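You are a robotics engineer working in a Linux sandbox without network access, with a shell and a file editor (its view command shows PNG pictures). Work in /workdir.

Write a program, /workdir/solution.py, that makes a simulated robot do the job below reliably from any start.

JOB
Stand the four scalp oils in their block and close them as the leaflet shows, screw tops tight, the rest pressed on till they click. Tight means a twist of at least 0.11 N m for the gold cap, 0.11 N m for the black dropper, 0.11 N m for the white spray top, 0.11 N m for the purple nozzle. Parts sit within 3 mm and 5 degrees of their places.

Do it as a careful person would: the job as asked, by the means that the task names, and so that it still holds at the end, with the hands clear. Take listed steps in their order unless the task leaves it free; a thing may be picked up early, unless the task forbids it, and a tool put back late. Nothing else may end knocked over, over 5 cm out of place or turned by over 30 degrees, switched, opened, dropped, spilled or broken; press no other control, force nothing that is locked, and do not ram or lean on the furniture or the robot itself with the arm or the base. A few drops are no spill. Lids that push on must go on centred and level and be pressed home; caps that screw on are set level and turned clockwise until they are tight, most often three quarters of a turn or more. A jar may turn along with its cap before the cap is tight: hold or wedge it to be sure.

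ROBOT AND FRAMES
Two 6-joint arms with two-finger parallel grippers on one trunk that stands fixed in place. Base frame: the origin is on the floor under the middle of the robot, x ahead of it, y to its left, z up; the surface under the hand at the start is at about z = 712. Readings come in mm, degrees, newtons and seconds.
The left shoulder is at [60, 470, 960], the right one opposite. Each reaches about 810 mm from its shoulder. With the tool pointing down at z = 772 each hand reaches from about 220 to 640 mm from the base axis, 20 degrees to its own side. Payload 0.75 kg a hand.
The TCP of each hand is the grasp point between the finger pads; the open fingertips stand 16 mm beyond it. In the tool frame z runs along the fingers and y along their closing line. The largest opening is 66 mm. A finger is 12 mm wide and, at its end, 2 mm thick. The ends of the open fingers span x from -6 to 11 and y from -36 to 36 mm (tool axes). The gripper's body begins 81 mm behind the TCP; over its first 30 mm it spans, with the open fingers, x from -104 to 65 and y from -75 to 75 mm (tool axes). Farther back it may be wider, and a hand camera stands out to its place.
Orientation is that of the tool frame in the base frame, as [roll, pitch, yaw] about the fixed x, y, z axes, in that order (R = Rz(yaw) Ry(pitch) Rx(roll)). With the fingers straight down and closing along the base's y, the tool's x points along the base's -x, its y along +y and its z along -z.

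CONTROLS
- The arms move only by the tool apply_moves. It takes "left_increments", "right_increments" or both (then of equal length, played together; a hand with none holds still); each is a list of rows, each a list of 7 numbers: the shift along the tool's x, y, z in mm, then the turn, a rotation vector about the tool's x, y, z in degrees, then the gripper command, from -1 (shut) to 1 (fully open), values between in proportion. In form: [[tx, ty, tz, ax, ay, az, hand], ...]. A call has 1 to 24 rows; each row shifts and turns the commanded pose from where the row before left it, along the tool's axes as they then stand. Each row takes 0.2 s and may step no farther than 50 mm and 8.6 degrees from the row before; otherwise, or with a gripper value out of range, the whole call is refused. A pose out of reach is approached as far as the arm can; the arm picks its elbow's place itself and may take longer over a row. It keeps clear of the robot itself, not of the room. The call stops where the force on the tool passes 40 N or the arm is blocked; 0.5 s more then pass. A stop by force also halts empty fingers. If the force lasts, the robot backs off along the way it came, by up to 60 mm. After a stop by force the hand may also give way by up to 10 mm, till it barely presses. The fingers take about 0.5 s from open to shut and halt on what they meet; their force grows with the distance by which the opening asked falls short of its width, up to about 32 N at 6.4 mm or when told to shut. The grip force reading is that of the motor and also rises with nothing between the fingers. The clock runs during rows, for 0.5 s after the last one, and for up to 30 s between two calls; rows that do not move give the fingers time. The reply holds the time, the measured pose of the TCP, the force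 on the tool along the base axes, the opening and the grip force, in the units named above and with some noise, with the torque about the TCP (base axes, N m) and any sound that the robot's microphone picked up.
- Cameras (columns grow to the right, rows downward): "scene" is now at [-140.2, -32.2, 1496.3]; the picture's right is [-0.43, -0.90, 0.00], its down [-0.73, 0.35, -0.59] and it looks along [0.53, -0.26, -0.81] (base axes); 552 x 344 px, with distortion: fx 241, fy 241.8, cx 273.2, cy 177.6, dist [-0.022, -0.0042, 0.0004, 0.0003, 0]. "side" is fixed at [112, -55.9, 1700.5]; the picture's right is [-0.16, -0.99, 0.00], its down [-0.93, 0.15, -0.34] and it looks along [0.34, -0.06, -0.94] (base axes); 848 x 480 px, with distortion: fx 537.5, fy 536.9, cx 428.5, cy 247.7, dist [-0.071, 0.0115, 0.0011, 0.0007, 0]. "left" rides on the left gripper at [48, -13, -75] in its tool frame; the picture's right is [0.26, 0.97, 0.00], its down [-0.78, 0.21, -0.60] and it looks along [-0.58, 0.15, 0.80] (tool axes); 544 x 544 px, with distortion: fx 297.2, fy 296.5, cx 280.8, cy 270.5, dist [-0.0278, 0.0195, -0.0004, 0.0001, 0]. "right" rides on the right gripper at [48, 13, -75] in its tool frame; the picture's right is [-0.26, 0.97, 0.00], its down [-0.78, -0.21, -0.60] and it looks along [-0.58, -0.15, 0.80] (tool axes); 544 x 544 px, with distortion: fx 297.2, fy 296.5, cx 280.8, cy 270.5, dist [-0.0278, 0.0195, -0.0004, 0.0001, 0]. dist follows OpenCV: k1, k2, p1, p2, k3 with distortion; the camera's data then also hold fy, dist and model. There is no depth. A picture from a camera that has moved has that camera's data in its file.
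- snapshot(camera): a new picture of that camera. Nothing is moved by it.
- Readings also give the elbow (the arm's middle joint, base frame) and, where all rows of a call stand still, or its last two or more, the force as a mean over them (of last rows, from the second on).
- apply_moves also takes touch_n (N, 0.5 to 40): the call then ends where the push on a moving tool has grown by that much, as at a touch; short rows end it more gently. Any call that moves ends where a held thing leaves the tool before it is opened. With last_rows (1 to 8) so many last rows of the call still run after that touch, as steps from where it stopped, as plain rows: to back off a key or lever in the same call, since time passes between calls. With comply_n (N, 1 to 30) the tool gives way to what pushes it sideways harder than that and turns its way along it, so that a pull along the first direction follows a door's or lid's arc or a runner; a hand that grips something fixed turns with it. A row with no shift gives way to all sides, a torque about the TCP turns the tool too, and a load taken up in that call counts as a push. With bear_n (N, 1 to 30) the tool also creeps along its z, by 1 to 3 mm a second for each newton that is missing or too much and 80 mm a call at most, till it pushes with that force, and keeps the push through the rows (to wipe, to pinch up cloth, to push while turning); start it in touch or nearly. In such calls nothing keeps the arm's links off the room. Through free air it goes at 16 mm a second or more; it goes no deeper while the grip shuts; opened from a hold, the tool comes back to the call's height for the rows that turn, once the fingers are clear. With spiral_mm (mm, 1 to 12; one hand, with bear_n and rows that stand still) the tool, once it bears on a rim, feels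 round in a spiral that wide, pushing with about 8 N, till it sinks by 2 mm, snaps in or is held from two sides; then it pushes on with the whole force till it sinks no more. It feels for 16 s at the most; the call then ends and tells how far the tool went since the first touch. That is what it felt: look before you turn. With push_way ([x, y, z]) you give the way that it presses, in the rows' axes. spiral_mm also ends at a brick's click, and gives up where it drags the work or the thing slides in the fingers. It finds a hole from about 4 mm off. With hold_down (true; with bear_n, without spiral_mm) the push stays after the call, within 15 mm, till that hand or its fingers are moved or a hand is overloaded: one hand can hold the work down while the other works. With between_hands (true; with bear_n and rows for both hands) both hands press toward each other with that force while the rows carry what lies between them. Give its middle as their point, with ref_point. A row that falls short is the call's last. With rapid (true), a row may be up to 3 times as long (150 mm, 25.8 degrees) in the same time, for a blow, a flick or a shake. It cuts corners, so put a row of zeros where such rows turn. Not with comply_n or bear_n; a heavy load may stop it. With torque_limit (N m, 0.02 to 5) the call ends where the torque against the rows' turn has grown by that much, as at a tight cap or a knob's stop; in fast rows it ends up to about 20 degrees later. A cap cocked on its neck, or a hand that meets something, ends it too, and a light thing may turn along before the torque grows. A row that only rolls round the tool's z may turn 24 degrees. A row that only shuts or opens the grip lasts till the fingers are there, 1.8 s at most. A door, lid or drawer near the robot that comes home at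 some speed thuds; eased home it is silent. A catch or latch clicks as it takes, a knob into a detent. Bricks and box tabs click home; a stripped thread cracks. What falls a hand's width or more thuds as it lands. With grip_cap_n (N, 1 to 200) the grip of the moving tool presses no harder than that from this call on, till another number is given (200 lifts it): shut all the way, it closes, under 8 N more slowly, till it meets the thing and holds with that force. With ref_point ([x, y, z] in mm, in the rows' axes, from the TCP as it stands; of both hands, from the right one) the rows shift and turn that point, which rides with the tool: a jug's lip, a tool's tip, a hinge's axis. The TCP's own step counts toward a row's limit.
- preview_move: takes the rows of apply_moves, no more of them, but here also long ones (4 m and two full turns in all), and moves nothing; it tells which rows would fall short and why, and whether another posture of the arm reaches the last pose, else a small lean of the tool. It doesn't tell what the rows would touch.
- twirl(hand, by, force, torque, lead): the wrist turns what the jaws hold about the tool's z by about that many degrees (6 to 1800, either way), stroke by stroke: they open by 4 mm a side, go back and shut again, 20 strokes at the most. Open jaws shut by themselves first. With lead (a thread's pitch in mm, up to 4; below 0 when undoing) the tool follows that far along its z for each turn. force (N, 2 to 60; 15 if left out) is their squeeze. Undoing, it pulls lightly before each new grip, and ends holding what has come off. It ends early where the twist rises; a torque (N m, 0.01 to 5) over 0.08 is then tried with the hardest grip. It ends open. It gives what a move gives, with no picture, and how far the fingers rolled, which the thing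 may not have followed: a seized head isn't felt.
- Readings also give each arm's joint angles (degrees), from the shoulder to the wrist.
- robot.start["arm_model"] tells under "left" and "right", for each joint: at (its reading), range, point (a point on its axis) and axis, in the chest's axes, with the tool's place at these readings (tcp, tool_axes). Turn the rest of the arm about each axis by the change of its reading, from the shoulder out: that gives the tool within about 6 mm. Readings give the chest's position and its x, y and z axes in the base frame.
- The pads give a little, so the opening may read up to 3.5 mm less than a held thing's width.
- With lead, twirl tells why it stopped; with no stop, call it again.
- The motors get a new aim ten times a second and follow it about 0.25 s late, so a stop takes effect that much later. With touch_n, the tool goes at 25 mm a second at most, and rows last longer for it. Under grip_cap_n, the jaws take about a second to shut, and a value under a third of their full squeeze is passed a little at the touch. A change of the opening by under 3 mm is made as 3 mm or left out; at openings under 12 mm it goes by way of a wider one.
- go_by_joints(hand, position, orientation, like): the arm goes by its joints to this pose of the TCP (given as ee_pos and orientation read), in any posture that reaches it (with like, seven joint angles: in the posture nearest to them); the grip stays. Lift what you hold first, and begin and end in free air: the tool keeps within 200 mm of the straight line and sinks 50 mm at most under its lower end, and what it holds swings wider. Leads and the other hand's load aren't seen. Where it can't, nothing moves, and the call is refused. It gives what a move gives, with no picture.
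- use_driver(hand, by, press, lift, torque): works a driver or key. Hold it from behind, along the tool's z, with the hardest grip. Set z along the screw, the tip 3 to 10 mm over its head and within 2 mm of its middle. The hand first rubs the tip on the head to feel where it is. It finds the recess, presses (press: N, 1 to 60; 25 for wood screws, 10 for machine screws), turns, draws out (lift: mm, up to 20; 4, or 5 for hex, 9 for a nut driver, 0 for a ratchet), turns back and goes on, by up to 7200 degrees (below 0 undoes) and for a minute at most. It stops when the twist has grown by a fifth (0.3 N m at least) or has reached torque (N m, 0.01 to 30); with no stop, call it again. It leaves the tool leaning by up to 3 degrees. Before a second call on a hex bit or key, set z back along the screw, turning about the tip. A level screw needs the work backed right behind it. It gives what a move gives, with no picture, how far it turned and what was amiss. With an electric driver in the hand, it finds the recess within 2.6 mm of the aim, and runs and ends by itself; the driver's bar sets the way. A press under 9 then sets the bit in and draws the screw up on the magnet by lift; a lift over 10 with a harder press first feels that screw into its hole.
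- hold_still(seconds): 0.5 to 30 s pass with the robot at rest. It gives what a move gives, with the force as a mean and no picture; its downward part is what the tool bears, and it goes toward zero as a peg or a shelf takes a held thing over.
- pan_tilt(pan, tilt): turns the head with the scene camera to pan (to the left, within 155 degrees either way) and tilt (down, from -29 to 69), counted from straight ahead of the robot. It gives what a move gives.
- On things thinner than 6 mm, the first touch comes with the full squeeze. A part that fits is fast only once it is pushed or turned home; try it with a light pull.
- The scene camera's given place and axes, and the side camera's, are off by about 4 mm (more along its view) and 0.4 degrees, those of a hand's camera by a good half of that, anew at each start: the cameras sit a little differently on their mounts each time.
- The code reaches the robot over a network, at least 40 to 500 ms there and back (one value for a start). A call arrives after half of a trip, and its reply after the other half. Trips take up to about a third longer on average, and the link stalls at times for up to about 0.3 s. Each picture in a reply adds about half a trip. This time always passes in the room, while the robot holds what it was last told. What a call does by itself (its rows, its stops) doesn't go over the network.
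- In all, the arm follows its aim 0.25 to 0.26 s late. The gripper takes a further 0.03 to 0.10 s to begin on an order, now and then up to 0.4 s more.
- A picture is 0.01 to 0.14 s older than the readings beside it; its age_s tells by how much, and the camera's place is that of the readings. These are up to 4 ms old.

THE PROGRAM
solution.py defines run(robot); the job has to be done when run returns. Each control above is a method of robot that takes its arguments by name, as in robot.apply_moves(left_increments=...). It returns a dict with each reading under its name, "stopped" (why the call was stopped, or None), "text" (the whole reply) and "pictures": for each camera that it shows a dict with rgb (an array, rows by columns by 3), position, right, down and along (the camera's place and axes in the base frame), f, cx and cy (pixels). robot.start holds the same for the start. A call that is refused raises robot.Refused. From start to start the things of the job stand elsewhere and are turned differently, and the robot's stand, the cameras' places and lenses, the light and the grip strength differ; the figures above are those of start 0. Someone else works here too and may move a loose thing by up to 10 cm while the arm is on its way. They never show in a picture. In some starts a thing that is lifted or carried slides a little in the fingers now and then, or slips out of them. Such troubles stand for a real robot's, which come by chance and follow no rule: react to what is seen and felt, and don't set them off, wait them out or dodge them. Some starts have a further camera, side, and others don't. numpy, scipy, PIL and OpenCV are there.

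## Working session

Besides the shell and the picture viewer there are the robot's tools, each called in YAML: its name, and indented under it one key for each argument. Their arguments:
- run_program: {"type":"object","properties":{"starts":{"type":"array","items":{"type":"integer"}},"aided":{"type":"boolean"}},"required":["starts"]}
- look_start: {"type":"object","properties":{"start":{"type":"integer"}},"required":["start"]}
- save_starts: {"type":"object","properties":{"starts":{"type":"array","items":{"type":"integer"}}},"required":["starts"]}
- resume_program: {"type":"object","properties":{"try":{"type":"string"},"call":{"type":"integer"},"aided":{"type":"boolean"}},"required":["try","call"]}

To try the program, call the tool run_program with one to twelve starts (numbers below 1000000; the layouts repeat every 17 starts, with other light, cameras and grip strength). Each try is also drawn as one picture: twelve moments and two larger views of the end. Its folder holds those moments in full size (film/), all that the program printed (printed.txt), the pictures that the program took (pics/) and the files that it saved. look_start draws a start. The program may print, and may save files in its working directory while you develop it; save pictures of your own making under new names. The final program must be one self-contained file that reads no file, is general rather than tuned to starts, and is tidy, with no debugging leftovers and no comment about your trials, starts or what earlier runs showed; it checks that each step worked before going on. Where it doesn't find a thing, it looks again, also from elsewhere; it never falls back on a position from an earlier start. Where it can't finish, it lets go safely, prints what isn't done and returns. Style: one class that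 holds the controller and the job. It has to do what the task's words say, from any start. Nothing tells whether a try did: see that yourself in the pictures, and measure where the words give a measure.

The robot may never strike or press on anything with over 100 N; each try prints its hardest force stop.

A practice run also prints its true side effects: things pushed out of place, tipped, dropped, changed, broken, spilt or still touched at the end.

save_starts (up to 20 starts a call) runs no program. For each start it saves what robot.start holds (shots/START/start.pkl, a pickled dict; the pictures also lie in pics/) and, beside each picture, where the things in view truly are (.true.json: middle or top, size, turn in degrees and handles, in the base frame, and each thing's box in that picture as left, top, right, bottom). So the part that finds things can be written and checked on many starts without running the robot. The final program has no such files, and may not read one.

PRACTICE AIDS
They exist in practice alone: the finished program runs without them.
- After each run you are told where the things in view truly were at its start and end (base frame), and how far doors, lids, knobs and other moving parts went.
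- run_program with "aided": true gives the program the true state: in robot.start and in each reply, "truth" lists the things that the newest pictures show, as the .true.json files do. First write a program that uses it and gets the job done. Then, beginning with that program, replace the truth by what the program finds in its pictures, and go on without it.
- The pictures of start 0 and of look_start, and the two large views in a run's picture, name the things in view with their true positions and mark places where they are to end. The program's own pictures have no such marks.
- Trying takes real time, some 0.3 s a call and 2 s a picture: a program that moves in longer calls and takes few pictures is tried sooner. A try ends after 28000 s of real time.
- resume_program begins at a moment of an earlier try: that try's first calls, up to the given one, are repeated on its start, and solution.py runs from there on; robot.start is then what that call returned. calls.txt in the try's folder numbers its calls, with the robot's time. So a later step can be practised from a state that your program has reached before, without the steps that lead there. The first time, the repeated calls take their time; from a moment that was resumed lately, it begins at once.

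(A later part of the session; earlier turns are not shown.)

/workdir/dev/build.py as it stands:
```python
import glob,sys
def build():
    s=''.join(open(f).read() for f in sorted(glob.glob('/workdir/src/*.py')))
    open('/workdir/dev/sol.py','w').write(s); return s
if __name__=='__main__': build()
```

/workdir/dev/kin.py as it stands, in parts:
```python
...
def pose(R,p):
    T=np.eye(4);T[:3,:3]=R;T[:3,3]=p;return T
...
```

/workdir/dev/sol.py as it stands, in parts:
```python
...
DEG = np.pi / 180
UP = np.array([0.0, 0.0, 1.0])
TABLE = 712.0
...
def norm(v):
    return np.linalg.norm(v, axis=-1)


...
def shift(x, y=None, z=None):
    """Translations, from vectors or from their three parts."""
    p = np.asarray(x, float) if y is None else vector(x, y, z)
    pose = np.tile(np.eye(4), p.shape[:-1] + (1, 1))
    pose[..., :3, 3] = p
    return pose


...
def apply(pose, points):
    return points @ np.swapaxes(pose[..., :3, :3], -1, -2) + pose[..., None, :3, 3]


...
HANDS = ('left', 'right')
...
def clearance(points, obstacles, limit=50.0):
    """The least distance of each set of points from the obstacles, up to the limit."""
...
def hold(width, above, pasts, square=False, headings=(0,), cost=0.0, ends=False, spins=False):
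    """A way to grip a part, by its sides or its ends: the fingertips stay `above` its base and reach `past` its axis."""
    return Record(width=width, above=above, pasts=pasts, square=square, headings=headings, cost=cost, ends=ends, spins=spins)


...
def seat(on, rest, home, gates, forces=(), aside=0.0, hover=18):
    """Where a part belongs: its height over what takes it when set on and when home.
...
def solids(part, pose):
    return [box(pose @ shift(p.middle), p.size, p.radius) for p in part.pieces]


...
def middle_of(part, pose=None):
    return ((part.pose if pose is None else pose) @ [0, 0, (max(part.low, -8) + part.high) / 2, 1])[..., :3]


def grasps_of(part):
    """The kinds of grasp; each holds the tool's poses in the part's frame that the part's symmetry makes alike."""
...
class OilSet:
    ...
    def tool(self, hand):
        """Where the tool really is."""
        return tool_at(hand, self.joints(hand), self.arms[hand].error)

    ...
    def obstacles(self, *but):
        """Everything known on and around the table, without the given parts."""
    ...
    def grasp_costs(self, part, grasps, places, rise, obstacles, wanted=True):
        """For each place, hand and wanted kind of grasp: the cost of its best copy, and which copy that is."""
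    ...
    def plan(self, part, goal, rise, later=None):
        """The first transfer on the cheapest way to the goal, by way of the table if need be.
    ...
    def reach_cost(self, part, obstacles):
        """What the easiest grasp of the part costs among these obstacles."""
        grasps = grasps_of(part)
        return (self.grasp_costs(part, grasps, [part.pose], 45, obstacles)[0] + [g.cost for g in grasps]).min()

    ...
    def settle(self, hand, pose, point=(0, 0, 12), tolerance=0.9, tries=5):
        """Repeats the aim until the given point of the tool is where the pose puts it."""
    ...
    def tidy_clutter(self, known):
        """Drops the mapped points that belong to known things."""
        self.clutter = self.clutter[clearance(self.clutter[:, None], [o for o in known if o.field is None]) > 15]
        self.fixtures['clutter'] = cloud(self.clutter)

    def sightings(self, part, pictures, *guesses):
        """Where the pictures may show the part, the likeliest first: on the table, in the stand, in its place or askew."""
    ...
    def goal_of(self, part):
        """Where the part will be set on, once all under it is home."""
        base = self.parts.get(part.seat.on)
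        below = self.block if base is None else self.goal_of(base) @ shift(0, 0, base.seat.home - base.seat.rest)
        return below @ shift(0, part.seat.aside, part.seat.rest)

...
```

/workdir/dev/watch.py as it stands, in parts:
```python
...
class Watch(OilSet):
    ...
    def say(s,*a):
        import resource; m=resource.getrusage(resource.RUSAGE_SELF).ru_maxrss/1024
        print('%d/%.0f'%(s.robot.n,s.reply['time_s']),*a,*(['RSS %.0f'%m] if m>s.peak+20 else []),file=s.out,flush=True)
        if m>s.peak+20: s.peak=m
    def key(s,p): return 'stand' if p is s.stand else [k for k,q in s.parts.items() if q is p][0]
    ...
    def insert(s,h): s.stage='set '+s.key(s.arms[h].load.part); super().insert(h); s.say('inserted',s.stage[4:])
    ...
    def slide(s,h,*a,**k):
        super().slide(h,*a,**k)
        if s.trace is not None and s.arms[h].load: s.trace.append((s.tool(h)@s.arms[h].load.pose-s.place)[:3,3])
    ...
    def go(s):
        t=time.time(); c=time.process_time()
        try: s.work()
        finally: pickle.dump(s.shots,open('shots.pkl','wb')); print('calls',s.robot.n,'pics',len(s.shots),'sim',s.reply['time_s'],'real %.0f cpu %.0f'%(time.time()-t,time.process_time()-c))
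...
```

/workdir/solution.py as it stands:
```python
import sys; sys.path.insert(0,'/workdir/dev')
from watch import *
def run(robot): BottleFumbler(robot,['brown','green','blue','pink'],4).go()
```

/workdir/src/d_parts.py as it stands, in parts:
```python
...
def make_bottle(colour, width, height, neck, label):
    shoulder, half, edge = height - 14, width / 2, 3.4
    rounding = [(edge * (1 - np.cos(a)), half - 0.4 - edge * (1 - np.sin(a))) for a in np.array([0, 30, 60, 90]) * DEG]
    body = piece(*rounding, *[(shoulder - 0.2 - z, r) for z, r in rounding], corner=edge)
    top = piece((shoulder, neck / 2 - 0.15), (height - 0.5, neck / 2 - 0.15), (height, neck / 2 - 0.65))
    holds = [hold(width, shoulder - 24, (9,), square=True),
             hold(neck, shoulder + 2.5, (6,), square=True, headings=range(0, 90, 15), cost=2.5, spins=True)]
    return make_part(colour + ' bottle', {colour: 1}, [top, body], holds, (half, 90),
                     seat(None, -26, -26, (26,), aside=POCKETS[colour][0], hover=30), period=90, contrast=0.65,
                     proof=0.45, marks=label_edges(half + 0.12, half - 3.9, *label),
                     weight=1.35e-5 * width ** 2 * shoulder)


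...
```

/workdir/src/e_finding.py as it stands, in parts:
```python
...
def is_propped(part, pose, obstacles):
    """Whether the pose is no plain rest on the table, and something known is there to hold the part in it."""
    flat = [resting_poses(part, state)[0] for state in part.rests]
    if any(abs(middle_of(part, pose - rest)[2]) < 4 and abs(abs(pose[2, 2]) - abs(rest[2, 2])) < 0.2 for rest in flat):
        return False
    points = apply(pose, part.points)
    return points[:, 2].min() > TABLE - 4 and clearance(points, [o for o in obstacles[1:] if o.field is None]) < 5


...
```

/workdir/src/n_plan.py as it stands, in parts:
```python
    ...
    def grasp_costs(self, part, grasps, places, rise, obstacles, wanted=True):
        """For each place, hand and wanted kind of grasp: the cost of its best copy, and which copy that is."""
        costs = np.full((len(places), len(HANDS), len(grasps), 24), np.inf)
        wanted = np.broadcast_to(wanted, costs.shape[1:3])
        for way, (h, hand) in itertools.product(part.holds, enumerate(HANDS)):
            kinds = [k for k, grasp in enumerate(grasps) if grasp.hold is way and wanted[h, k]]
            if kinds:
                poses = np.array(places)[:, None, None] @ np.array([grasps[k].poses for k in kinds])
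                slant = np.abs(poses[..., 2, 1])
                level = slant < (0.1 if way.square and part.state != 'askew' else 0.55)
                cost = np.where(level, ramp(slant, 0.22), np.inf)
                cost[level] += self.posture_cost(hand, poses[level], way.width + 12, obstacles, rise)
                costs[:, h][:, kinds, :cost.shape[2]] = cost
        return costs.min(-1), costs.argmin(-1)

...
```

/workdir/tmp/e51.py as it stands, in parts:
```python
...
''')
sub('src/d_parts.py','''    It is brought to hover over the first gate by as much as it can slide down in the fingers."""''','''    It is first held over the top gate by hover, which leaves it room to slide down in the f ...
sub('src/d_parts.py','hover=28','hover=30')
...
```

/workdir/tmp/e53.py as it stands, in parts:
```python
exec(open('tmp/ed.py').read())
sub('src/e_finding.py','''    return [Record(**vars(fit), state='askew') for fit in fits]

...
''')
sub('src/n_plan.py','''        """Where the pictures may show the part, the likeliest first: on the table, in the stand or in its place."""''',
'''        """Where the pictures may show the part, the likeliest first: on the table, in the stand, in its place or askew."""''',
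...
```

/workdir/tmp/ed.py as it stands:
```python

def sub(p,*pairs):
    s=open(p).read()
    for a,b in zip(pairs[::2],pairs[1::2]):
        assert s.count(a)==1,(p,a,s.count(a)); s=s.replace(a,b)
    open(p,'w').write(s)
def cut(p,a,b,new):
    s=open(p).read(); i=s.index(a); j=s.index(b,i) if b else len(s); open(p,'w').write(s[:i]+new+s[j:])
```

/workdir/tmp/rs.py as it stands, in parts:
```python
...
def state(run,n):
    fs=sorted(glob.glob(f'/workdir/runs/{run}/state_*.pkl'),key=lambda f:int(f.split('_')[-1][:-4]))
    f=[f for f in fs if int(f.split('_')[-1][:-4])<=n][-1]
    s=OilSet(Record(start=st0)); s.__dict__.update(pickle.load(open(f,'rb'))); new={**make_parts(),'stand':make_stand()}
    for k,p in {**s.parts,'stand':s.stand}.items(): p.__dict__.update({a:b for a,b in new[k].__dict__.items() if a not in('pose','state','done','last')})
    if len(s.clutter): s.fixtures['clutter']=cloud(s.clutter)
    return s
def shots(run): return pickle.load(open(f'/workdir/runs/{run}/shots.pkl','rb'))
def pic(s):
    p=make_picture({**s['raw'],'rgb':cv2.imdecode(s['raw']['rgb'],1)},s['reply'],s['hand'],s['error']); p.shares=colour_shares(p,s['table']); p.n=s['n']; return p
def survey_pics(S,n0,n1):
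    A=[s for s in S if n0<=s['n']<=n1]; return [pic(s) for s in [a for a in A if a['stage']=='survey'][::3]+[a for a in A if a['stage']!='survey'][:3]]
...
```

View /workdir/tmp/a.png

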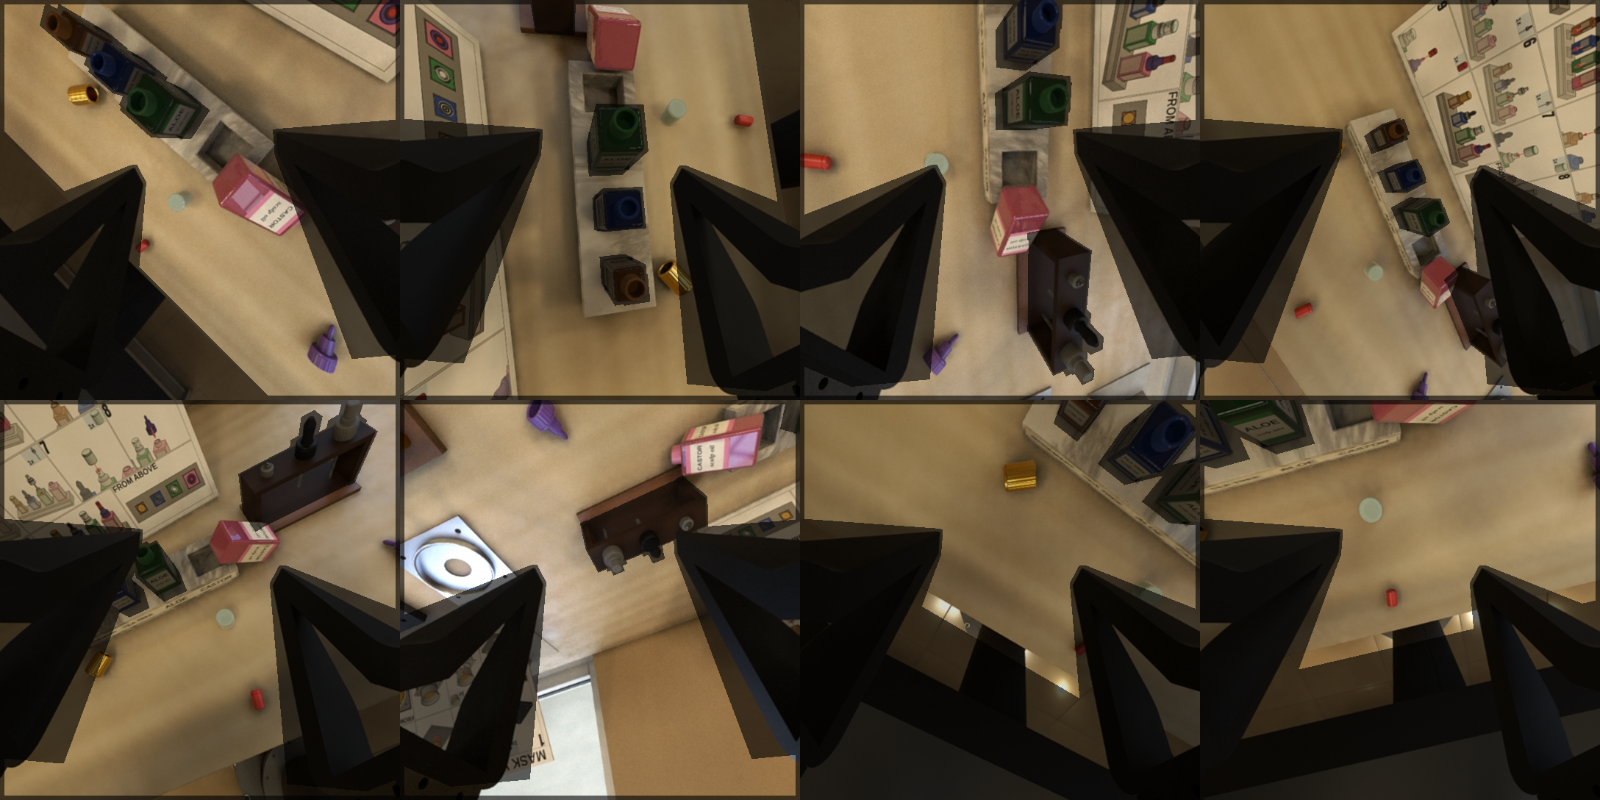

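```bash
cd /workdir; cat > tmp/e54.py <<'E'
exec(open('tmp/ed.py').read())
sub('src/e_finding.py','''    points = apply(pose, part.points)
    return points[:, 2].min() > TABLE - 4 and clearance(points, [o for o in obstacles[1:] if o.field is None]) < 5
''','''    axis = apply(pose, UP * np.linspace(part.low, part.high, 12)[:, None])
    room = clearance(axis, [thing for thing in obstacles[1:] if thing.field is None]) - norm(part.points[:, :2]).max()
    return room < 3 and apply(pose, part.points)[:, 2].min() > TABLE - 4
''')
E
python3 tmp/e54.py; python3 dev/build.py; cat > tmp/s5.py <<'E'
exec(open('tmp/rs.py').read())
for run,k,n0,n1,n2 in (('052_start174','pink',546,610,610),('052_start172','pink',1000,1073,1080),('052_start170','brown',640,706,712)):
    s=state(run,n0+20); S=shots(run); g=s.parts[k]; P=[pic(a) for a in S if n1-12<a['n']<=n2]
    if '174' in run: P=survey_pics(S,n0,n1)
    g.pose=None; f=s.sightings(g,P)[0]; g.pose,g.state=f.pose,f.state; s.tidy_clutter(solids(g,g.pose)); print(run,f.state,f.support,middle_of(g),g.pose[:3,2])
    G=grasps_of(g); ob=s.obstacles(g)
    for name,o in (('table',ob[:1]),('nocloud',[t for t in ob if t.field is None]),('all',ob)):
        c=s.grasp_costs(g,G,[g.pose],45,o)[0][0]
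        print(' ',name,[(HANDS[h],G[j].hold.width,round(G[j].lean/DEG),round(c[h,j],1)) for h,j in zip(*np.unravel_index(np.argsort(c,None)[:5],c.shape))])
    for k2,o in s.parts.items():
        if o is not g and norm(middle_of(o)-middle_of(g))<200: print('   without',k2,o.state,'%.1f'%s.reach_cost(g,s.obstacles(g,o)))
    try: m=s.plan(g,s.goal_of(g),g.seat.rise); print(m.hand,m.lean/DEG,m.hold.width,m.state,m.cost)
    except Failed as e: print(e)
E
python3 tmp/s5.py
```

```text
052_start174 askew 1.0386366660126702 [493.96 -66.47 749.92] [ 0.   -0.81 -0.59]
  table [('right', 22, 115, np.float64(0.0)), ('right', 22, -115, np.float64(0.0)), ('right', 22, 120, np.float64(0.1)), ('right', 42, 115, np.float64(0.1)), ('right', 22, 110, np.float64(0.1))]
  nocloud [('right', 22, 115, np.float64(1.8)), ('right', 22, -110, np.float64(1.8)), ('right', 22, -130, np.float64(1.8)), ('right', 22, -115, np.float64(1.9)), ('right', 22, 120, np.float64(1.9))]
  all [('right', 22, 115, np.float64(1.8)), ('right', 22, -110, np.float64(1.8)), ('right', 22, -130, np.float64(1.8)), ('right', 22, -115, np.float64(1.9)), ('right', 22, 120, np.float64(1.9))]
   without blue set 4.3
   without green set 4.3
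   without plug racked 4.3
   without dropper racked 4.2
   without spray racked 4.3
   without cover standing 4.3
   without nozzle lying 4.3
right -110.0 22 lying 16.127333489591116
052_start172 lying 1.113793450653108 [554.23  69.72 732.42] [ 0.94  0.33 -0.  ]
  table [('left', 42, -135, np.float64(inf)), ('left', 42, -130, np.float64(inf)), ('left', 42, -125, np.float64(inf)), ('left', 42, -120, np.float64(inf)), ('left', 42, -115, np.float64(inf))]
  nocloud [('left', 42, -135, np.float64(inf)), ('left', 42, -130, np.float64(inf)), ('left', 42, -125, np.float64(inf)), ('left', 42, -120, np.float64(inf)), ('left', 42, -115, np.float64(inf))]
  all [('left', 42, -135, np.float64(inf)), ('left', 42, -130, np.float64(inf)), ('left', 42, -125, np.float64(inf)), ('left', 42, -120, np.float64(inf)), ('left', 42, -115, np.float64(inf))]
   without blue set inf
   without green set inf
   without plug racked inf
   without cover standing inf
no way was found to move the pink bottle
052_start170 lying 0.3587653555771612 [492.22  92.21 725.19] [-0.03 -1.    0.  ]
  table [('left', 27, -105, np.float64(0.1)), ('left', 27, 105, np.float64(0.1)), ('left', 27, -110, np.float64(0.1)), ('left', 27, 110, np.float64(0.1)), ('left', 27, -115, np.float64(0.2))]
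  nocloud [('left', 27, -135, np.float64(inf)), ('left', 27, -130, np.float64(inf)), ('left', 27, -125, np.float64(inf)), ('left', 27, -120, np.float64(inf)), ('left', 27, -115, np.float64(inf))]
  all [('left', 27, -135, np.float64(inf)), ('left', 27, -130, np.float64(inf)), ('left', 27, -125, np.float64(inf)), ('left', 27, -120, np.float64(inf)), ('left', 27, -115, np.float64(inf))]
   without blue standing inf
   without green standing inf
   without cover standing inf
no way was found to move the brown bottle
```

```bash
cd /workdir; cat > tmp/e55.py <<'E'
exec(open('tmp/ed.py').read())
sub('src/n_plan.py','''                level = slant < (0.1 if way.square and part.state != 'askew' else 0.55)
''','''                level = slant < 0.55
''')
sub('src/d_parts.py','''    holds = [hold(width, shoulder - 24, (9,), square=True),
''','''    holds = [hold(width, shoulder - 24, (9,), square=True), hold(width, 18, (9,), square=True, cost=5.0),
''')
E
python3 tmp/e55.py; python3 dev/build.py; sed -i 's/n1-12<a/n1-40<a/; s/round(c\[h,j\],1)/round(float(c[h,j]),1)/' tmp/s5.py; python3 tmp/s5.py
```

```text
052_start174 askew 1.0386366660126702 [493.96 -66.47 749.92] [ 0.   -0.81 -0.59]
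  table [('right', 22, 115, 0.0), ('right', 22, -115, 0.0), ('right', 22, 120, 0.1), ('right', 42, 115, 0.1), ('right', 22, 110, 0.1)]
  nocloud [('right', 42, 105, 0.2), ('right', 42, -100, 0.2), ('right', 42, -105, 0.3), ('right', 42, 100, 0.4), ('right', 42, 110, 0.5)]
  all [('right', 42, 105, 0.2), ('right', 42, -100, 0.2), ('right', 42, -105, 0.3), ('right', 42, 100, 0.4), ('right', 42, 110, 0.5)]
   without blue set 4.3
   without green set 4.3
   without plug racked 4.3
   without dropper racked 4.2
   without spray racked 4.3
   without cover standing 4.3
   without nozzle lying 4.3
right 105.0 42 lying 15.475441990694979
052_start172 lying 1.1157587426257691 [554.22  69.73 732.43] [ 0.94  0.33 -0.  ]
  table [('left', 22, -120, 3.1), ('left', 22, -125, 3.1), ('left', 22, 125, 3.1), ('left', 22, 120, 3.2), ('left', 22, 130, 3.3)]
  nocloud [('left', 22, 125, 3.1), ('left', 22, 120, 3.2), ('left', 22, -115, 3.5), ('left', 22, -120, 3.5), ('left', 22, 130, 3.6)]
  all [('left', 22, 125, 3.1), ('left', 22, 120, 3.2), ('left', 22, -115, 3.5), ('left', 22, -120, 3.5), ('left', 22, 130, 3.6)]
   without blue set 5.6
   without green set 5.6
   without plug racked 5.6
   without cover standing 5.6
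left 119.99999999999999 22 lying 17.620385692124124
052_start170 lying 0.9782046117091008 [492.43  99.92 725.15] [-0.03 -1.    0.  ]
  table [('left', 27, -95, 0.0), ('left', 27, -100, 0.0), ('left', 27, 100, 0.0), ('left', 27, 95, 0.1), ('left', 27, -105, 0.1)]
  nocloud [('left', 27, -135, inf), ('left', 27, -130, inf), ('left', 27, -125, inf), ('left', 27, -120, inf), ('left', 27, -115, inf)]
  all [('left', 27, -135, inf), ('left', 27, -130, inf), ('left', 27, -125, inf), ('left', 27, -120, inf), ('left', 27, -115, inf)]
   without blue standing inf
   without green standing inf
   without cover standing inf
no way was found to move the brown bottle
```

```bash
cd /workdir; cat >> dev/watch.py <<'E'
class Slider(Fumbler):
    """practice only: grips bottles higher than it believes, as if they had slid, and drops small parts over the block"""
    def grip(s,h,gap):
        part=s.parts.get(s.stage[5:]) if s.stage.startswith('pick') else None
        if part is not None and part.period==90 and part.state=='standing' and s.arms[h].load is None and abs(gap+8-part.holds[0].width)<.1:
            d=s.rng.uniform(11,22); T=s.tool(h); s.slide(h,shift(0,0,d)@T,pace=7); s.settle(h,shift(0,0,d)@T)
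            part.pose=shift((s.tool(h)-T)[:3,3])@part.pose; s.say('SLIDE',s.key(part),'%.1f'%d)
        super().grip(h,gap)
E
cat > tmp/slider.py <<'E'
import sys; sys.path.insert(0,'/workdir/dev')
from watch import *
def run(robot): Slider(robot,['plug','gold','cover','nozzle','tip','dropper','spray'],2).go()
E
cp tmp/slider.py solution.py
```

```text
(no output)
```

run_program:
  starts: [176,177,178,179,180,181]
  aided: true

```text
start 176: the program ran to its end; ended at 3164 s after 1669 calls; force stops 1, the hardest at 40 N; side effects: none; picture: runs/053_start176/film.png
truly, at the start (base frame, mm): brown square bottle middle [322.0, 32.0, 752.0], turned -76.0 degrees; blue square bottle middle [537.0, 281.0, 752.0], turned -164.0 degrees; green square bottle middle [363.0, 275.0, 760.0], turned -98.0 degrees; pink square bottle middle [350.0, 193.0, 762.0], turned -15.0 degrees; roller ball plug middle [504.0, -145.0, 795.0], turned -10.0 degrees; gold cap middle [367.0, -58.0, 724.0], turned -25.0 degrees; black dropper middle [494.0, -199.0, 787.0], turned -10.0 degrees; white spray top middle [484.0, -253.0, 776.0], turned -10.0 degrees; clear spray cover middle [405.0, -311.0, 724.0], turned -111.0 degrees; purple nozzle middle [631.0, -88.0, 723.0], turned -116.0 degrees; red tip cap middle [384.0, 106.0, 719.0], turned -109.0 degrees; dropper stand middle [494.0, -199.0, 752.0], turned -100.0 degrees; marble bottle block middle [496.0, 40.0, 729.0], turned -90.0 degrees; brass leg middle [346.0, -450.0, 765.0], turned 0.0 degrees; brass leg middle [346.0, -500.0, 765.0], turned 0.0 degrees
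truly, at the end (base frame, mm): brown square bottle middle [496.0, 136.0, 760.0], turned -93.0 degrees; blue square bottle middle [496.0, 75.0, 760.0], turned -180.0 degrees; green square bottle middle [496.0, 10.0, 768.0], turned -91.0 degrees; pink square bottle middle [496.0, -56.0, 770.0], turned 88.0 degrees; roller ball plug middle [496.0, 136.0, 803.0], turned -38.0 degrees; gold cap middle [496.0, 136.0, 803.0], turned -60.0 degrees; black dropper middle [496.0, 75.0, 782.0], turned -100.0 degrees; white spray top middle [496.0, 10.0, 787.0], turned 145.0 degrees; clear spray cover middle [496.0, 10.0, 832.0], turned -66.0 degrees; purple nozzle middle [496.0, -56.0, 831.0], turned -75.0 degrees; red tip cap middle [596.0, -104.0, 719.0], turned 43.0 degrees; brass leg middle [346.0, -500.0, 765.0], turned 0.0 degrees; brass leg middle [346.0, -450.0, 765.0], turned 0.0 degrees; brass leg middle [346.0, -550.0, 765.0], turned 0.0 degrees; brass leg middle [346.0, -600.0, 765.0], turned 0.0 degrees; leg block middle [346.0, -525.0, 722.0], turned -90.0 degrees
1554 s: the clear spray cover left the fingers
1741 s: the right arm was stopped in row 22 (right hand): the force on the tool passed its limit at 40 N (the readings are from after the stop); the commanded pose is now the measured one
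2280 s: the red tip cap left the fingers
2409 s: no way was found to move the red tip cap
2534 s: no way was found to move the red tip cap
2662 s: no way was found to move the red tip cap
2785 s: no way was found to move the red tip cap
2909 s: no way was found to move the red tip cap
3033 s: no way was found to move the red tip cap
3154 s: no way was found to move the red tip cap
Stopped: a step failed too often
Not done: red tip cap
calls 1669 pics 513 sim 3164.3 real 1738 cpu 280

start 177: the program ran to its end; ended at 1786 s after 1124 calls; force stops 0; side effects: none; picture: runs/053_start177/film.png
truly, at the start (base frame, mm): brown square bottle middle [369.0, 146.0, 752.0], turned -36.0 degrees; blue square bottle middle [418.0, 417.0, 752.0], turned -104.0 degrees; green square bottle middle [606.0, 77.0, 760.0], turned 32.0 degrees; pink square bottle middle [365.0, 303.0, 762.0], turned -36.0 degrees; roller ball plug middle [416.0, -48.0, 795.0], turned -7.0 degrees; gold cap middle [541.0, 48.0, 724.0], turned 103.0 degrees; black dropper middle [410.0, -103.0, 787.0], turned -7.0 degrees; white spray top middle [403.0, -158.0, 776.0], turned -7.0 degrees; clear spray cover middle [504.0, -33.0, 724.0], turned -7.0 degrees; purple nozzle middle [247.0, -28.0, 723.0], turned 153.0 degrees; red tip cap middle [275.0, -124.0, 719.0], turned -71.0 degrees; dropper stand middle [410.0, -103.0, 752.0], turned -97.0 degrees; marble bottle block middle [446.0, 140.0, 729.0], turned -90.0 degrees; brass leg middle [296.0, -350.0, 765.0], turned 0.0 degrees; brass leg middle [296.0, -400.0, 765.0], turned 0.0 degrees; brass leg middle [296.0, -450.0, 765.0], turned 0.0 degrees
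truly, at the end (base frame, mm): brown square bottle middle [446.0, 236.0, 760.0], turned -1.0 degrees; blue square bottle middle [445.0, 174.0, 760.0], turned -90.0 degrees; green square bottle middle [446.0, 110.0, 768.0], turned -2.0 degrees; pink square bottle middle [445.0, 44.0, 770.0], turned -90.0 degrees; roller ball plug middle [446.0, 236.0, 803.0], turned 33.0 degrees; gold cap middle [446.0, 236.0, 803.0], turned 22.0 degrees; black dropper middle [445.0, 174.0, 782.0], turned -115.0 degrees; white spray top middle [446.0, 110.0, 787.0], turned -107.0 degrees; clear spray cover middle [446.0, 110.0, 832.0], turned -46.0 degrees; purple nozzle middle [445.0, 44.0, 831.0], turned -70.0 degrees; red tip cap middle [445.0, 44.0, 850.0], turned 113.0 degrees; brass leg middle [296.0, -500.0, 765.0], turned 0.0 degrees; brass leg middle [296.0, -450.0, 765.0], turned 0.0 degrees; brass leg middle [296.0, -400.0, 765.0], turned 0.0 degrees; brass leg middle [296.0, -350.0, 765.0], turned 0.0 degrees; leg block middle [296.0, -425.0, 722.0], turned -90.0 degrees
620 s: the roller ball plug left the fingers
817 s: the gold cap left the fingers
1603 s: the red tip cap is not where it was
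All four oils stand closed in their block.
calls 1124 pics 307 sim 1786.1 real 1100 cpu 169

start 178: the program ran to its end; ended at 1770 s after 1009 calls; force stops 0; side effects: none; picture: runs/053_start178/film.png
truly, at the start (base frame, mm): brown square bottle middle [412.0, 317.0, 752.0], turned -52.0 degrees; blue square bottle middle [355.0, 238.0, 752.0], turned -47.0 degrees; green square bottle middle [593.0, 131.0, 760.0], turned 26.0 degrees; pink square bottle middle [527.0, 303.0, 762.0], turned 35.0 degrees; roller ball plug middle [504.0, -107.0, 795.0], turned 2.0 degrees; gold cap middle [388.0, -327.0, 724.0], turned 17.0 degrees; black dropper middle [506.0, -162.0, 787.0], turned 2.0 degrees; white spray top middle [508.0, -217.0, 776.0], turned 2.0 degrees; clear spray cover middle [402.0, -243.0, 724.0], turned -43.0 degrees; purple nozzle middle [378.0, -129.0, 723.0], turned 67.0 degrees; red tip cap middle [340.0, -31.0, 719.0], turned 80.0 degrees; marble bottle block middle [446.0, 90.0, 729.0], turned -90.0 degrees; dropper stand middle [506.0, -162.0, 752.0], turned -88.0 degrees; brass leg middle [296.0, -400.0, 765.0], turned 0.0 degrees; brass leg middle [296.0, -450.0, 765.0], turned 0.0 degrees; leaflet middle [744.0, 107.0, 845.0], turned -91.0 degrees
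truly, at the end (base frame, mm): brown square bottle middle [446.0, 186.0, 760.0], turned -90.0 degrees; blue square bottle middle [446.0, 124.0, 760.0], turned -90.0 degrees; green square bottle middle [446.0, 59.0, 768.0], turned 0.0 degrees; pink square bottle middle [446.0, -7.0, 770.0], turned 0.0 degrees; roller ball plug middle [203.0, -402.0, 720.0], turned -106.0 degrees; gold cap middle [388.0, -327.0, 724.0], turned 17.0 degrees; black dropper middle [506.0, -162.0, 787.0], turned 2.0 degrees; white spray top middle [508.0, -217.0, 776.0], turned 2.0 degrees; clear spray cover middle [402.0, -243.0, 724.0], turned -43.0 degrees; purple nozzle middle [378.0, -129.0, 723.0], turned 67.0 degrees; red tip cap middle [340.0, -31.0, 719.0], turned 80.0 degrees; brass leg middle [296.0, -500.0, 765.0], turned 0.0 degrees; brass leg middle [296.0, -450.0, 765.0], turned 0.0 degrees; brass leg middle [296.0, -550.0, 765.0], turned 0.0 degrees; brass leg middle [296.0, -400.0, 765.0], turned 0.0 degrees; leg block middle [296.0, -475.0, 722.0], turned -90.0 degrees
639 s: the roller ball plug left the fingers
775 s: the roller ball plug left the fingers
1247 s: no way was found to move the roller ball plug
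Stopped: not found: roller ball plug
Not done: roller ball plug, gold cap, black dropper, white spray top, clear spray cover, purple nozzle, red tip cap
calls 1009 pics 397 sim 1769.6 real 1106 cpu 253

start 179: the program ran to its end; ended at 1777 s after 1108 calls; force stops 0; side effects: none; picture: runs/053_start179/film.png
truly, at the start (base frame, mm): brown square bottle middle [339.0, 178.0, 752.0], turned -4.0 degrees; blue square bottle middle [401.0, 491.0, 752.0], turned 129.0 degrees; green square bottle middle [241.0, 181.0, 760.0], turned 70.0 degrees; pink square bottle middle [339.0, 261.0, 762.0], turned 8.0 degrees; roller ball plug middle [509.0, -11.0, 795.0], turned -7.0 degrees; gold cap middle [552.0, 197.0, 724.0], turned -137.0 degrees; black dropper middle [502.0, -65.0, 787.0], turned -7.0 degrees; white spray top middle [495.0, -120.0, 776.0], turned -7.0 degrees; clear spray cover middle [522.0, 87.0, 724.0], turned -99.0 degrees; purple nozzle middle [235.0, 108.0, 723.0], turned -79.0 degrees; red tip cap middle [595.0, -178.0, 719.0], turned 17.0 degrees; white bowl middle [456.0, -800.0, 744.0], turned 0.0 degrees; marble bottle block middle [446.0, 190.0, 729.0], turned -90.0 degrees; warmer base middle [446.0, -610.0, 722.0], turned -90.0 degrees; red candle cup middle [296.0, -735.0, 727.0], turned 0.0 degrees; blue dish middle [396.0, -930.0, 719.0], turned 0.0 degrees
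truly, at the end (base frame, mm): brown square bottle middle [446.0, 286.0, 760.0], turned -3.0 degrees; blue square bottle middle [446.0, 224.0, 760.0], turned 88.0 degrees; green square bottle middle [446.0, 160.0, 768.0], turned 89.0 degrees; pink square bottle middle [446.0, 94.0, 770.0], turned 89.0 degrees; roller ball plug middle [446.0, 286.0, 803.0], turned -26.0 degrees; gold cap middle [446.0, 286.0, 803.0], turned -60.0 degrees; black dropper middle [446.0, 224.0, 782.0], turned -88.0 degrees; white spray top middle [446.0, 160.0, 787.0], turned 137.0 degrees; clear spray cover middle [446.0, 160.0, 832.0], turned 8.0 degrees; purple nozzle middle [446.0, 94.0, 831.0], turned -58.0 degrees; red tip cap middle [446.0, 94.0, 850.0], turned 101.0 degrees; brass leg middle [296.0, -450.0, 765.0], turned 0.0 degrees; brass leg middle [296.0, -400.0, 765.0], turned 0.0 degrees; brass leg middle [296.0, -350.0, 765.0], turned 0.0 degrees; copper spoon middle [296.0, -592.0, 720.0], turned 90.0 degrees; brass leg middle [296.0, -300.0, 765.0], turned 0.0 degrees
1001 s: the white spray top left the fingers
1327 s: the clear spray cover left the fingers
All four oils stand closed in their block.
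calls 1108 pics 286 sim 1776.9 real 1073 cpu 156

start 180: the program ran to its end; ended at 2369 s after 1270 calls; force stops 0; side effects: none; picture: runs/053_start180/film.png
truly, at the start (base frame, mm): brown square bottle middle [237.0, 14.0, 752.0], turned -114.0 degrees; blue square bottle middle [504.0, 350.0, 752.0], turned -113.0 degrees; green square bottle middle [449.0, 444.0, 760.0], turned 98.0 degrees; pink square bottle middle [306.0, 324.0, 762.0], turned 42.0 degrees; roller ball plug middle [567.0, -119.0, 795.0], turned -19.0 degrees; gold cap middle [531.0, 17.0, 724.0], turned -53.0 degrees; black dropper middle [549.0, -171.0, 787.0], turned -19.0 degrees; white spray top middle [531.0, -223.0, 776.0], turned -19.0 degrees; clear spray cover middle [324.0, -274.0, 724.0], turned -29.0 degrees; purple nozzle middle [257.0, -96.0, 723.0], turned 62.0 degrees; red tip cap middle [359.0, -131.0, 719.0], turned -59.0 degrees; dropper stand middle [549.0, -171.0, 752.0], turned -109.0 degrees; brass leg middle [296.0, -400.0, 765.0], turned 0.0 degrees; marble bottle block middle [446.0, 90.0, 729.0], turned -90.0 degrees; brass leg middle [296.0, -450.0, 765.0], turned 0.0 degrees; brass leg middle [296.0, -500.0, 765.0], turned 0.0 degrees
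truly, at the end (base frame, mm): brown square bottle middle [446.0, 186.0, 760.0], turned -92.0 degrees; blue square bottle middle [446.0, 124.0, 760.0], turned 178.0 degrees; green square bottle middle [446.0, 60.0, 768.0], turned 89.0 degrees; pink square bottle middle [446.0, -6.0, 770.0], turned -1.0 degrees; roller ball plug middle [446.0, 186.0, 803.0], turned -87.0 degrees; gold cap middle [446.0, 186.0, 803.0], turned 113.0 degrees; black dropper middle [446.0, 124.0, 782.0], turned -127.0 degrees; white spray top middle [446.0, 60.0, 787.0], turned 58.0 degrees; clear spray cover middle [446.0, 60.0, 832.0], turned 55.0 degrees; purple nozzle middle [446.0, -6.0, 831.0], turned -102.0 degrees; red tip cap middle [446.0, -6.0, 850.0], turned -169.0 degrees; brass leg middle [296.0, -500.0, 765.0], turned 0.0 degrees; brass leg middle [296.0, -450.0, 765.0], turned 0.0 degrees; brass leg middle [296.0, -550.0, 765.0], turned 0.0 degrees; brass leg middle [296.0, -400.0, 765.0], turned 0.0 degrees; leg block middle [296.0, -475.0, 722.0], turned -90.0 degrees
773 s: the brown bottle would not go on
803 s: the brown bottle is not where it was
1509 s: the black dropper left the fingers
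1765 s: the white spray top left the fingers
All four oils stand closed in their block.
calls 1270 pics 345 sim 2368.4 real 1308 cpu 193

start 181: the program ran to its end; ended at 1747 s after 921 calls; force stops 0; side effects: none; picture: runs/053_start181/film.png
truly, at the start (base frame, mm): brown square bottle middle [376.0, 182.0, 752.0], turned -112.0 degrees; blue square bottle middle [571.0, 323.0, 752.0], turned -82.0 degrees; green square bottle middle [311.0, 144.0, 760.0], turned 75.0 degrees; pink square bottle middle [395.0, 283.0, 762.0], turned -167.0 degrees; roller ball plug middle [435.0, -237.0, 795.0], turned -7.0 degrees; gold cap middle [518.0, -305.0, 724.0], turned -103.0 degrees; black dropper middle [429.0, -292.0, 787.0], turned -7.0 degrees; white spray top middle [422.0, -346.0, 776.0], turned -7.0 degrees; clear spray cover middle [523.0, -72.0, 724.0], turned 128.0 degrees; purple nozzle middle [549.0, -139.0, 723.0], turned -18.0 degrees; red tip cap middle [364.0, 56.0, 719.0], turned -67.0 degrees; marble bottle block middle [446.0, -10.0, 729.0], turned -90.0 degrees; dropper stand middle [429.0, -292.0, 752.0], turned -97.0 degrees
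truly, at the end (base frame, mm): brown square bottle middle [446.0, 85.0, 760.0], turned 0.0 degrees; blue square bottle middle [447.0, 23.0, 760.0], turned -90.0 degrees; green square bottle middle [445.0, -39.0, 768.0], turned -90.0 degrees; pink square bottle middle [446.0, -106.0, 770.0], turned -88.0 degrees; roller ball plug middle [30.0, 165.0, 54.0], turned 151.0 degrees; gold cap middle [518.0, -305.0, 724.0], turned -103.0 degrees; black dropper middle [429.0, -291.0, 787.0], turned -7.0 degrees; white spray top middle [422.0, -346.0, 776.0], turned -7.0 degrees; clear spray cover middle [316.0, -28.0, 724.0], turned 107.0 degrees; purple nozzle middle [549.0, -139.0, 723.0], turned -18.0 degrees; red tip cap middle [364.0, 56.0, 719.0], turned -67.0 degrees; brass leg middle [296.0, -500.0, 765.0], turned 0.0 degrees; brass leg middle [296.0, -550.0, 765.0], turned 0.0 degrees; brass leg middle [296.0, -600.0, 765.0], turned 0.0 degrees; brass leg middle [296.0, -650.0, 765.0], turned 0.0 degrees; leg block middle [296.0, -575.0, 722.0], turned -90.0 degrees
462 s: the brown bottle left the fingers
691 s: the blue bottle left the fingers
1051 s: the roller ball plug left the fingers
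Stopped: not found: roller ball plug
Not done: roller ball plug, gold cap, black dropper, white spray top, clear spray cover, purple nozzle, red tip cap
calls 921 pics 345 sim 1747.2 real 1100 cpu 218
```

```bash
cd /workdir; for f in runs/053_*/log.txt; do echo $f; awk '/SLIDE/{s=$0; n=1; next} n==1&&/load s|FAILED/{print s " => " substr($0,1,110); n=0}' $f; done; grep -B14 -A6 "force on the tool" runs/053_start176/log.txt | head -60 | cut -c1-220
```

```text
runs/053_start176/log.txt
181/467 SLIDE brown 13.2 => 185/474   load s1.31 [-0.  0. -0.]  err [-0.2  0.7  0.4] tilt 0/0 
223/533 SLIDE blue 17.9 => 227/540   load s1.09 [ 0.2 -0.3 -0.3]  err [0.  0.2 1.4] tilt 0/0 
269/604 SLIDE green 17.3 => 273/611   load s1.36 [-0.   0.1  0. ]  err [0.1 0.6 0.5] tilt 1/1 
runs/053_start177/log.txt
191/403 SLIDE brown 19.1 => 195/409   load s1.12 [ 0. -0. -0.]  err [ 0.4 -0.2 -0. ] tilt 1/1 
233/456 SLIDE blue 20.7 => 237/462   load s1.11 [ 0.  -0.1 -0. ]  err [0.3 0.1 0.4] tilt 0/1 
275/508 SLIDE green 20.9 => 279/514   load s1.34 [ 0.1 -0.1 -0.1]  err [ 0.4  0.3 -0.1] tilt 0/0 
316/557 SLIDE pink 16.1 => 320/564   load s1.18 [ 0. -0. -0.]  err [-0.   0.4 -0. ] tilt 0/0 
runs/053_start178/log.txt
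172/382 SLIDE brown 14.0 => 176/388   load s1.12 [-0.  0.  0.]  err [-0.5 -0.1  0.1] tilt 1/1 
214/433 SLIDE blue 19.2 => 218/439   load s1.22 [-0.   0.1  0. ]  err [ 0.1 -0.3 -0.5] tilt 0/0 
262/488 SLIDE green 15.2 => 266/494   load s1.21 [ 0.  -0.1 -0.1]  err [0.3 0.3 0.2] tilt 1/1 
307/539 SLIDE pink 20.0 => 311/546   load s1.20 [ 0.  -0.1 -0. ]  err [0.8 0.1 0.5] tilt 1/1 
runs/053_start179/log.txt
199/415 SLIDE brown 14.6 => 203/421   load s1.19 [-0.1  0.1  0.1]  err [-0.7  0.1 -0.3] tilt 0/0 
242/476 SLIDE blue 16.0 => 246/482   load s1.19 [ 0. -0. -0.]  err [-0.   0.2  0. ] tilt 0/1 
279/530 SLIDE green 18.8 => 283/537   load s1.20 [ 0. -0. -0.]  err [ 0.1 -0.4  0.5] tilt 0/1 
321/584 SLIDE pink 11.8 => 325/592   load s1.16 [-0.   0.1  0. ]  err [0.2 0.6 0.8] tilt 0/0 
runs/053_start180/log.txt
276/616 SLIDE brown 21.4 => 280/624   load s0.93 [-0.2  0.4  0.1]  err [-4.1  0.1  0.6] tilt 12/0 
464/958 SLIDE brown 11.4 => 468/965   load s1.19 [-0.1  0.3  0.1]  err [ 1.1  0.3 -1.5] tilt 1/0 
512/1026 SLIDE blue 16.6 => 516/1033   load s1.30 [-0.  0.  0.]  err [ 0.8  0.  -0.5] tilt 1/0 
554/1088 SLIDE green 17.3 => 558/1096   load s1.15 [-0.  0.  0.]  err [ 0.3 -0.3 -0.1] tilt 0/0 
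598/1152 SLIDE pink 13.8 => 602/1160   load s1.27 [ 0.  -0.1 -0. ]  err [0.3 0.9 0.1] tilt 0/1 
runs/053_start181/log.txt
199/446 SLIDE brown 21.1 => 203/454   load s1.20 [-0.1  0.2  0.1]  err [ 0.6 -0.1 -0.3] tilt 0/1 
352/687 SLIDE blue 20.1 => 354/691 FAILED Failed('the blue bottle left the fingers') ['mount', 'mount', 'transfer', 'pick', 'pick', 'slid
496/906 SLIDE green 19.0 => 501/917   load s1.18 [ 0. -0. -0.]  err [-0.1 -0.5  0.6] tilt 0/0 
868/1653 clutter 8886 bare 332
869/1658     off right 0.7 [-7.1  1.7  2.5] [ 52.  30.  84.  -2.  34. 124.]
871/1663     off right 0.7 [ 2.4  0.6 -3.3] [ -6. -22. 120.   2.  81.  -8.]
875/1680     off right 0.7 [-4.1  1.8  0.9] [  42.   45.   52.    3.   66. -128.]
876/1680   sight cover 12 sta [ 316. -174.] 1.30 2.3 | lyi [ 316. -175.] 0.63 2.6 | lyi [ 316. -174.] 0.62 2.2
881/1697   sight cover 2 sta [ 317. -174.] 1.25 2.0 | sta [ 317. -174.] 1.25 2.0 | lyi [ 318. -174.] 0.64 2.0
885/1709 located cover standing err [-0.9  0.9 -0.3] tilt 180/180 dyaw -123
885/1709 == state cover
885/1709 plan cover right lean -130 w 24 lying [ 304. -315.  724.] cost 10.8 2.1s
887/1720     off right 0.7 [0.2 3.  2.6] [ 69.  47.  86. -35.  83. 143.]
888/1720   refit s0.97 v1.00 [ 0.  -1.9 -0.6] err [-0.9 -1.  -0.9] tilt 180/180 dyaw -102
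890/1722   refit s1.15 v1.00 [0.3 1.8 1. ] err [-0.7  0.8  0.2] tilt 180/180 dyaw -77
892/1725   refit s1.17 v1.00 [-0.4  0.7  0.8] err [-1.1  1.2  0.8] tilt 180/180 dyaw -85
899/1735 picked gap 23.2 17.2
900/1735   ! apply_moves  stopped in row 22 (right hand): the force on the tool passed its limit at 40 N (the readin
900/1741 FAILED Failed('the right arm was stopped in row 22 (right hand): the force on the tool passed its limit at 40 N (the readings are from after the stop); the commanded pose is now the measured one') ['mount', 'mou
900/1741 MAKE SAFE NoneType: None
903/1744   load s1.35 [-0.7 -0.2  1. ]  err [-1.6  1.   0.4] tilt 88/89 dyaw 179
905/1750   load s1.33 [-0.6 -0.3  0.9]  err [-1.5  2.1  0.4] tilt 180/179 dyaw 160
910/1758     sink True 1.5:[-0.7 -0.2  2. ]
911/1759     sink False -1.0:[-0.7 -0.4  0.5]
912/1760     sink False -3.5:[-0.4 -0.2  0.4]
```

```bash
cd /workdir; grep -A30 -m2 "SLIDE brown" runs/053_start180/log.txt | cut -c1-150 | head -70
```

```text
276/616 SLIDE brown 21.4
278/620 picked gap 26.0 32.5
280/624   loosen
280/624   load s0.93 [-0.2  0.4  0.1]  err [-4.1  0.1  0.6] tilt 12/0 
282/626   load s0.91 [-0.2  0.4  0.1]  err [-4.1  0.4  1.2] tilt 11/0 
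284/629   load s0.90 [-0.2  0.4  0.1]  err [-4.  -0.1  0.5] tilt 11/0 
285/629   load s0.90 [-0.2  0.4  0.1]  err [-3.9 -0.3  0.6] tilt 11/0 
285/629   seat brown [-0.6 -0.2 -0.7]
290/638   load s1.00 [-0.2  0.3  0.2]  err [-3.9  0.1  0.5] tilt 0/12 
290/638   seat brown [-0.5 -0.2 -0.7]
293/642     sink False 23.8:[ 1.2 -0.2 25.5]
294/648     feel False 22.2 [ 1.2 -0.2 25.5] [ 0.  -0.5 25.1]
294/648   loosen
296/649   load s0.98 [-0.1  0.   0.2]  err [-3.8  0.2  0.1] tilt 0/12 
296/649   seat brown [-0.5 -0.2 -0.5]
303/658     sink False 23.8:[ 0.7 -0.6 25.4]
304/664     feel False 22.2 [ 0.7 -0.6 25.4] [ 0.8 -1.1 25.4]
304/664   loosen
306/665   load s0.97 [-0.2  0.2  0.3]  err [-4.6 -0.5 -0. ] tilt 0/11 
306/665   seat brown [-0.5 -0.2 -0.5]
314/676     sink False 23.8:[ 0.2 -1.  25. ] 21.5:[ 0.2 -1.1 24.9]
315/682     feel False 22.2 [ 0.2 -1.1 24.9] [ 0.5 -1.1 25. ]
315/682   loosen
317/683   load s0.91 [-0.1  0.1  0.2]  err [-4.5 -0.4  0.6] tilt 0/11 
317/683   seat brown [-0.5 -0.2 -0.5]
323/691     sink False 23.8:[ 0.1 -1.1 25.7]
324/696     feel False 22.2 [ 0.1 -1.1 25.7] [-0.8 -1.2 25.4]
324/696   loosen
326/697   load s0.87 [-0.1  0.   0.2]  err [-3.7  0.  -0.2] tilt 0/11 
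326/697   seat brown [-0.5 -0.2 -0.4]
332/706     sink False 23.8:[-0.3 -0.2 24.9] 21.5:[-0.4 -0.3 24.7]
--
464/958 SLIDE brown 11.4
466/961 picked gap 26.0 32.8
468/965   loosen
468/965   load s1.19 [-0.1  0.3  0.1]  err [ 1.1  0.3 -1.5] tilt 1/0 
470/968   load s1.18 [-0.1  0.3  0. ]  err [ 0.6 -0.4 -1.6] tilt 1/0 
472/971   load s1.20 [-0.1  0.3 -0.2]  err [ 0.5 -0.7 -1.2] tilt 1/0 
473/971   load s1.19 [-0.1  0.3 -0.3]  err [ 0.4 -0.7 -1.1] tilt 1/0 
473/971   seat brown [ 0.3 -0.2 -0.6]
477/976   load s1.17 [-0.1  0.3 -0.2]  err [ 0.5 -0.9 -0.9] tilt 0/0 
477/976   seat brown [ 0.3 -0.3 -0.7]
486/988     sink True 23.8:[-0.4 -0.  24.6] 21.5:[-0.1  0.3 22.9] 18.0:[ 0.2  0.4 19.1] 12.0:[-0.1  0.1 13.7] 6.0:[-0.4  0.   7.7]
488/990     sink True 0.5:[-0.6  0.   1.4] -2.0:[-0.5 -0.  -0.3]
489/990   load s0.89 [-0.2  0.3  0. ]  err [ 0.8 -0.7 -1.3] tilt 0/0 
493/997 inserted brown
497/1005   seat brown [-0.  -0.4 -0.1]
497/1005 seated brown -0.2 err [ 0.8 -0.1 -0.3] tilt 0/0 
497/1005 == state blue
497/1005 plan blue left lean 20 w 34 set [445. 123. 720.] cost 4.4 0.1s
498/1009     off left 0.7 [-0.1  3.4  1.2] [-22.  31.  93.  19.  59. -99.]
499/1009   refit s1.14 v1.00 [-0.4  0.9 -0.3] err [-0.5  0.7 -1.4] tilt 0/0 
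501/1012   refit s1.30 v1.00 [ 0.4 -0.2 -0.2] err [-0.1  0.5 -1.7] tilt 0/0 
503/1014   refit s1.36 v0.96 [-0.2 -0.1  0.3] err [-0.4  0.6 -1.5] tilt 0/0 
512/1026 SLIDE blue 16.6
514/1029 picked gap 33.2 31.8
516/1033   loosen
516/1033   load s1.30 [-0.  0.  0.]  err [ 0.8  0.  -0.5] tilt 1/0 
518/1036   load s1.36 [ 0.  -0.  -0.1]  err [ 1.1  0.7 -0.5] tilt 1/0 
520/1038   load s1.19 [ 0.  -0.  -0.3]  err [ 0.9  0.2 -0.4] tilt 1/0 
521/1038   load s1.17 [ 0.  -0.  -0.4]  err [ 0.9  0.3 -0.3] tilt 1/0 
521/1038   seat blue [ 0.6  0.2 -0.5]
529/1049   load s1.35 [ 0.  -0.  -0.4]  err [ 1.1  0.9 -1.1] tilt 0/0 
```

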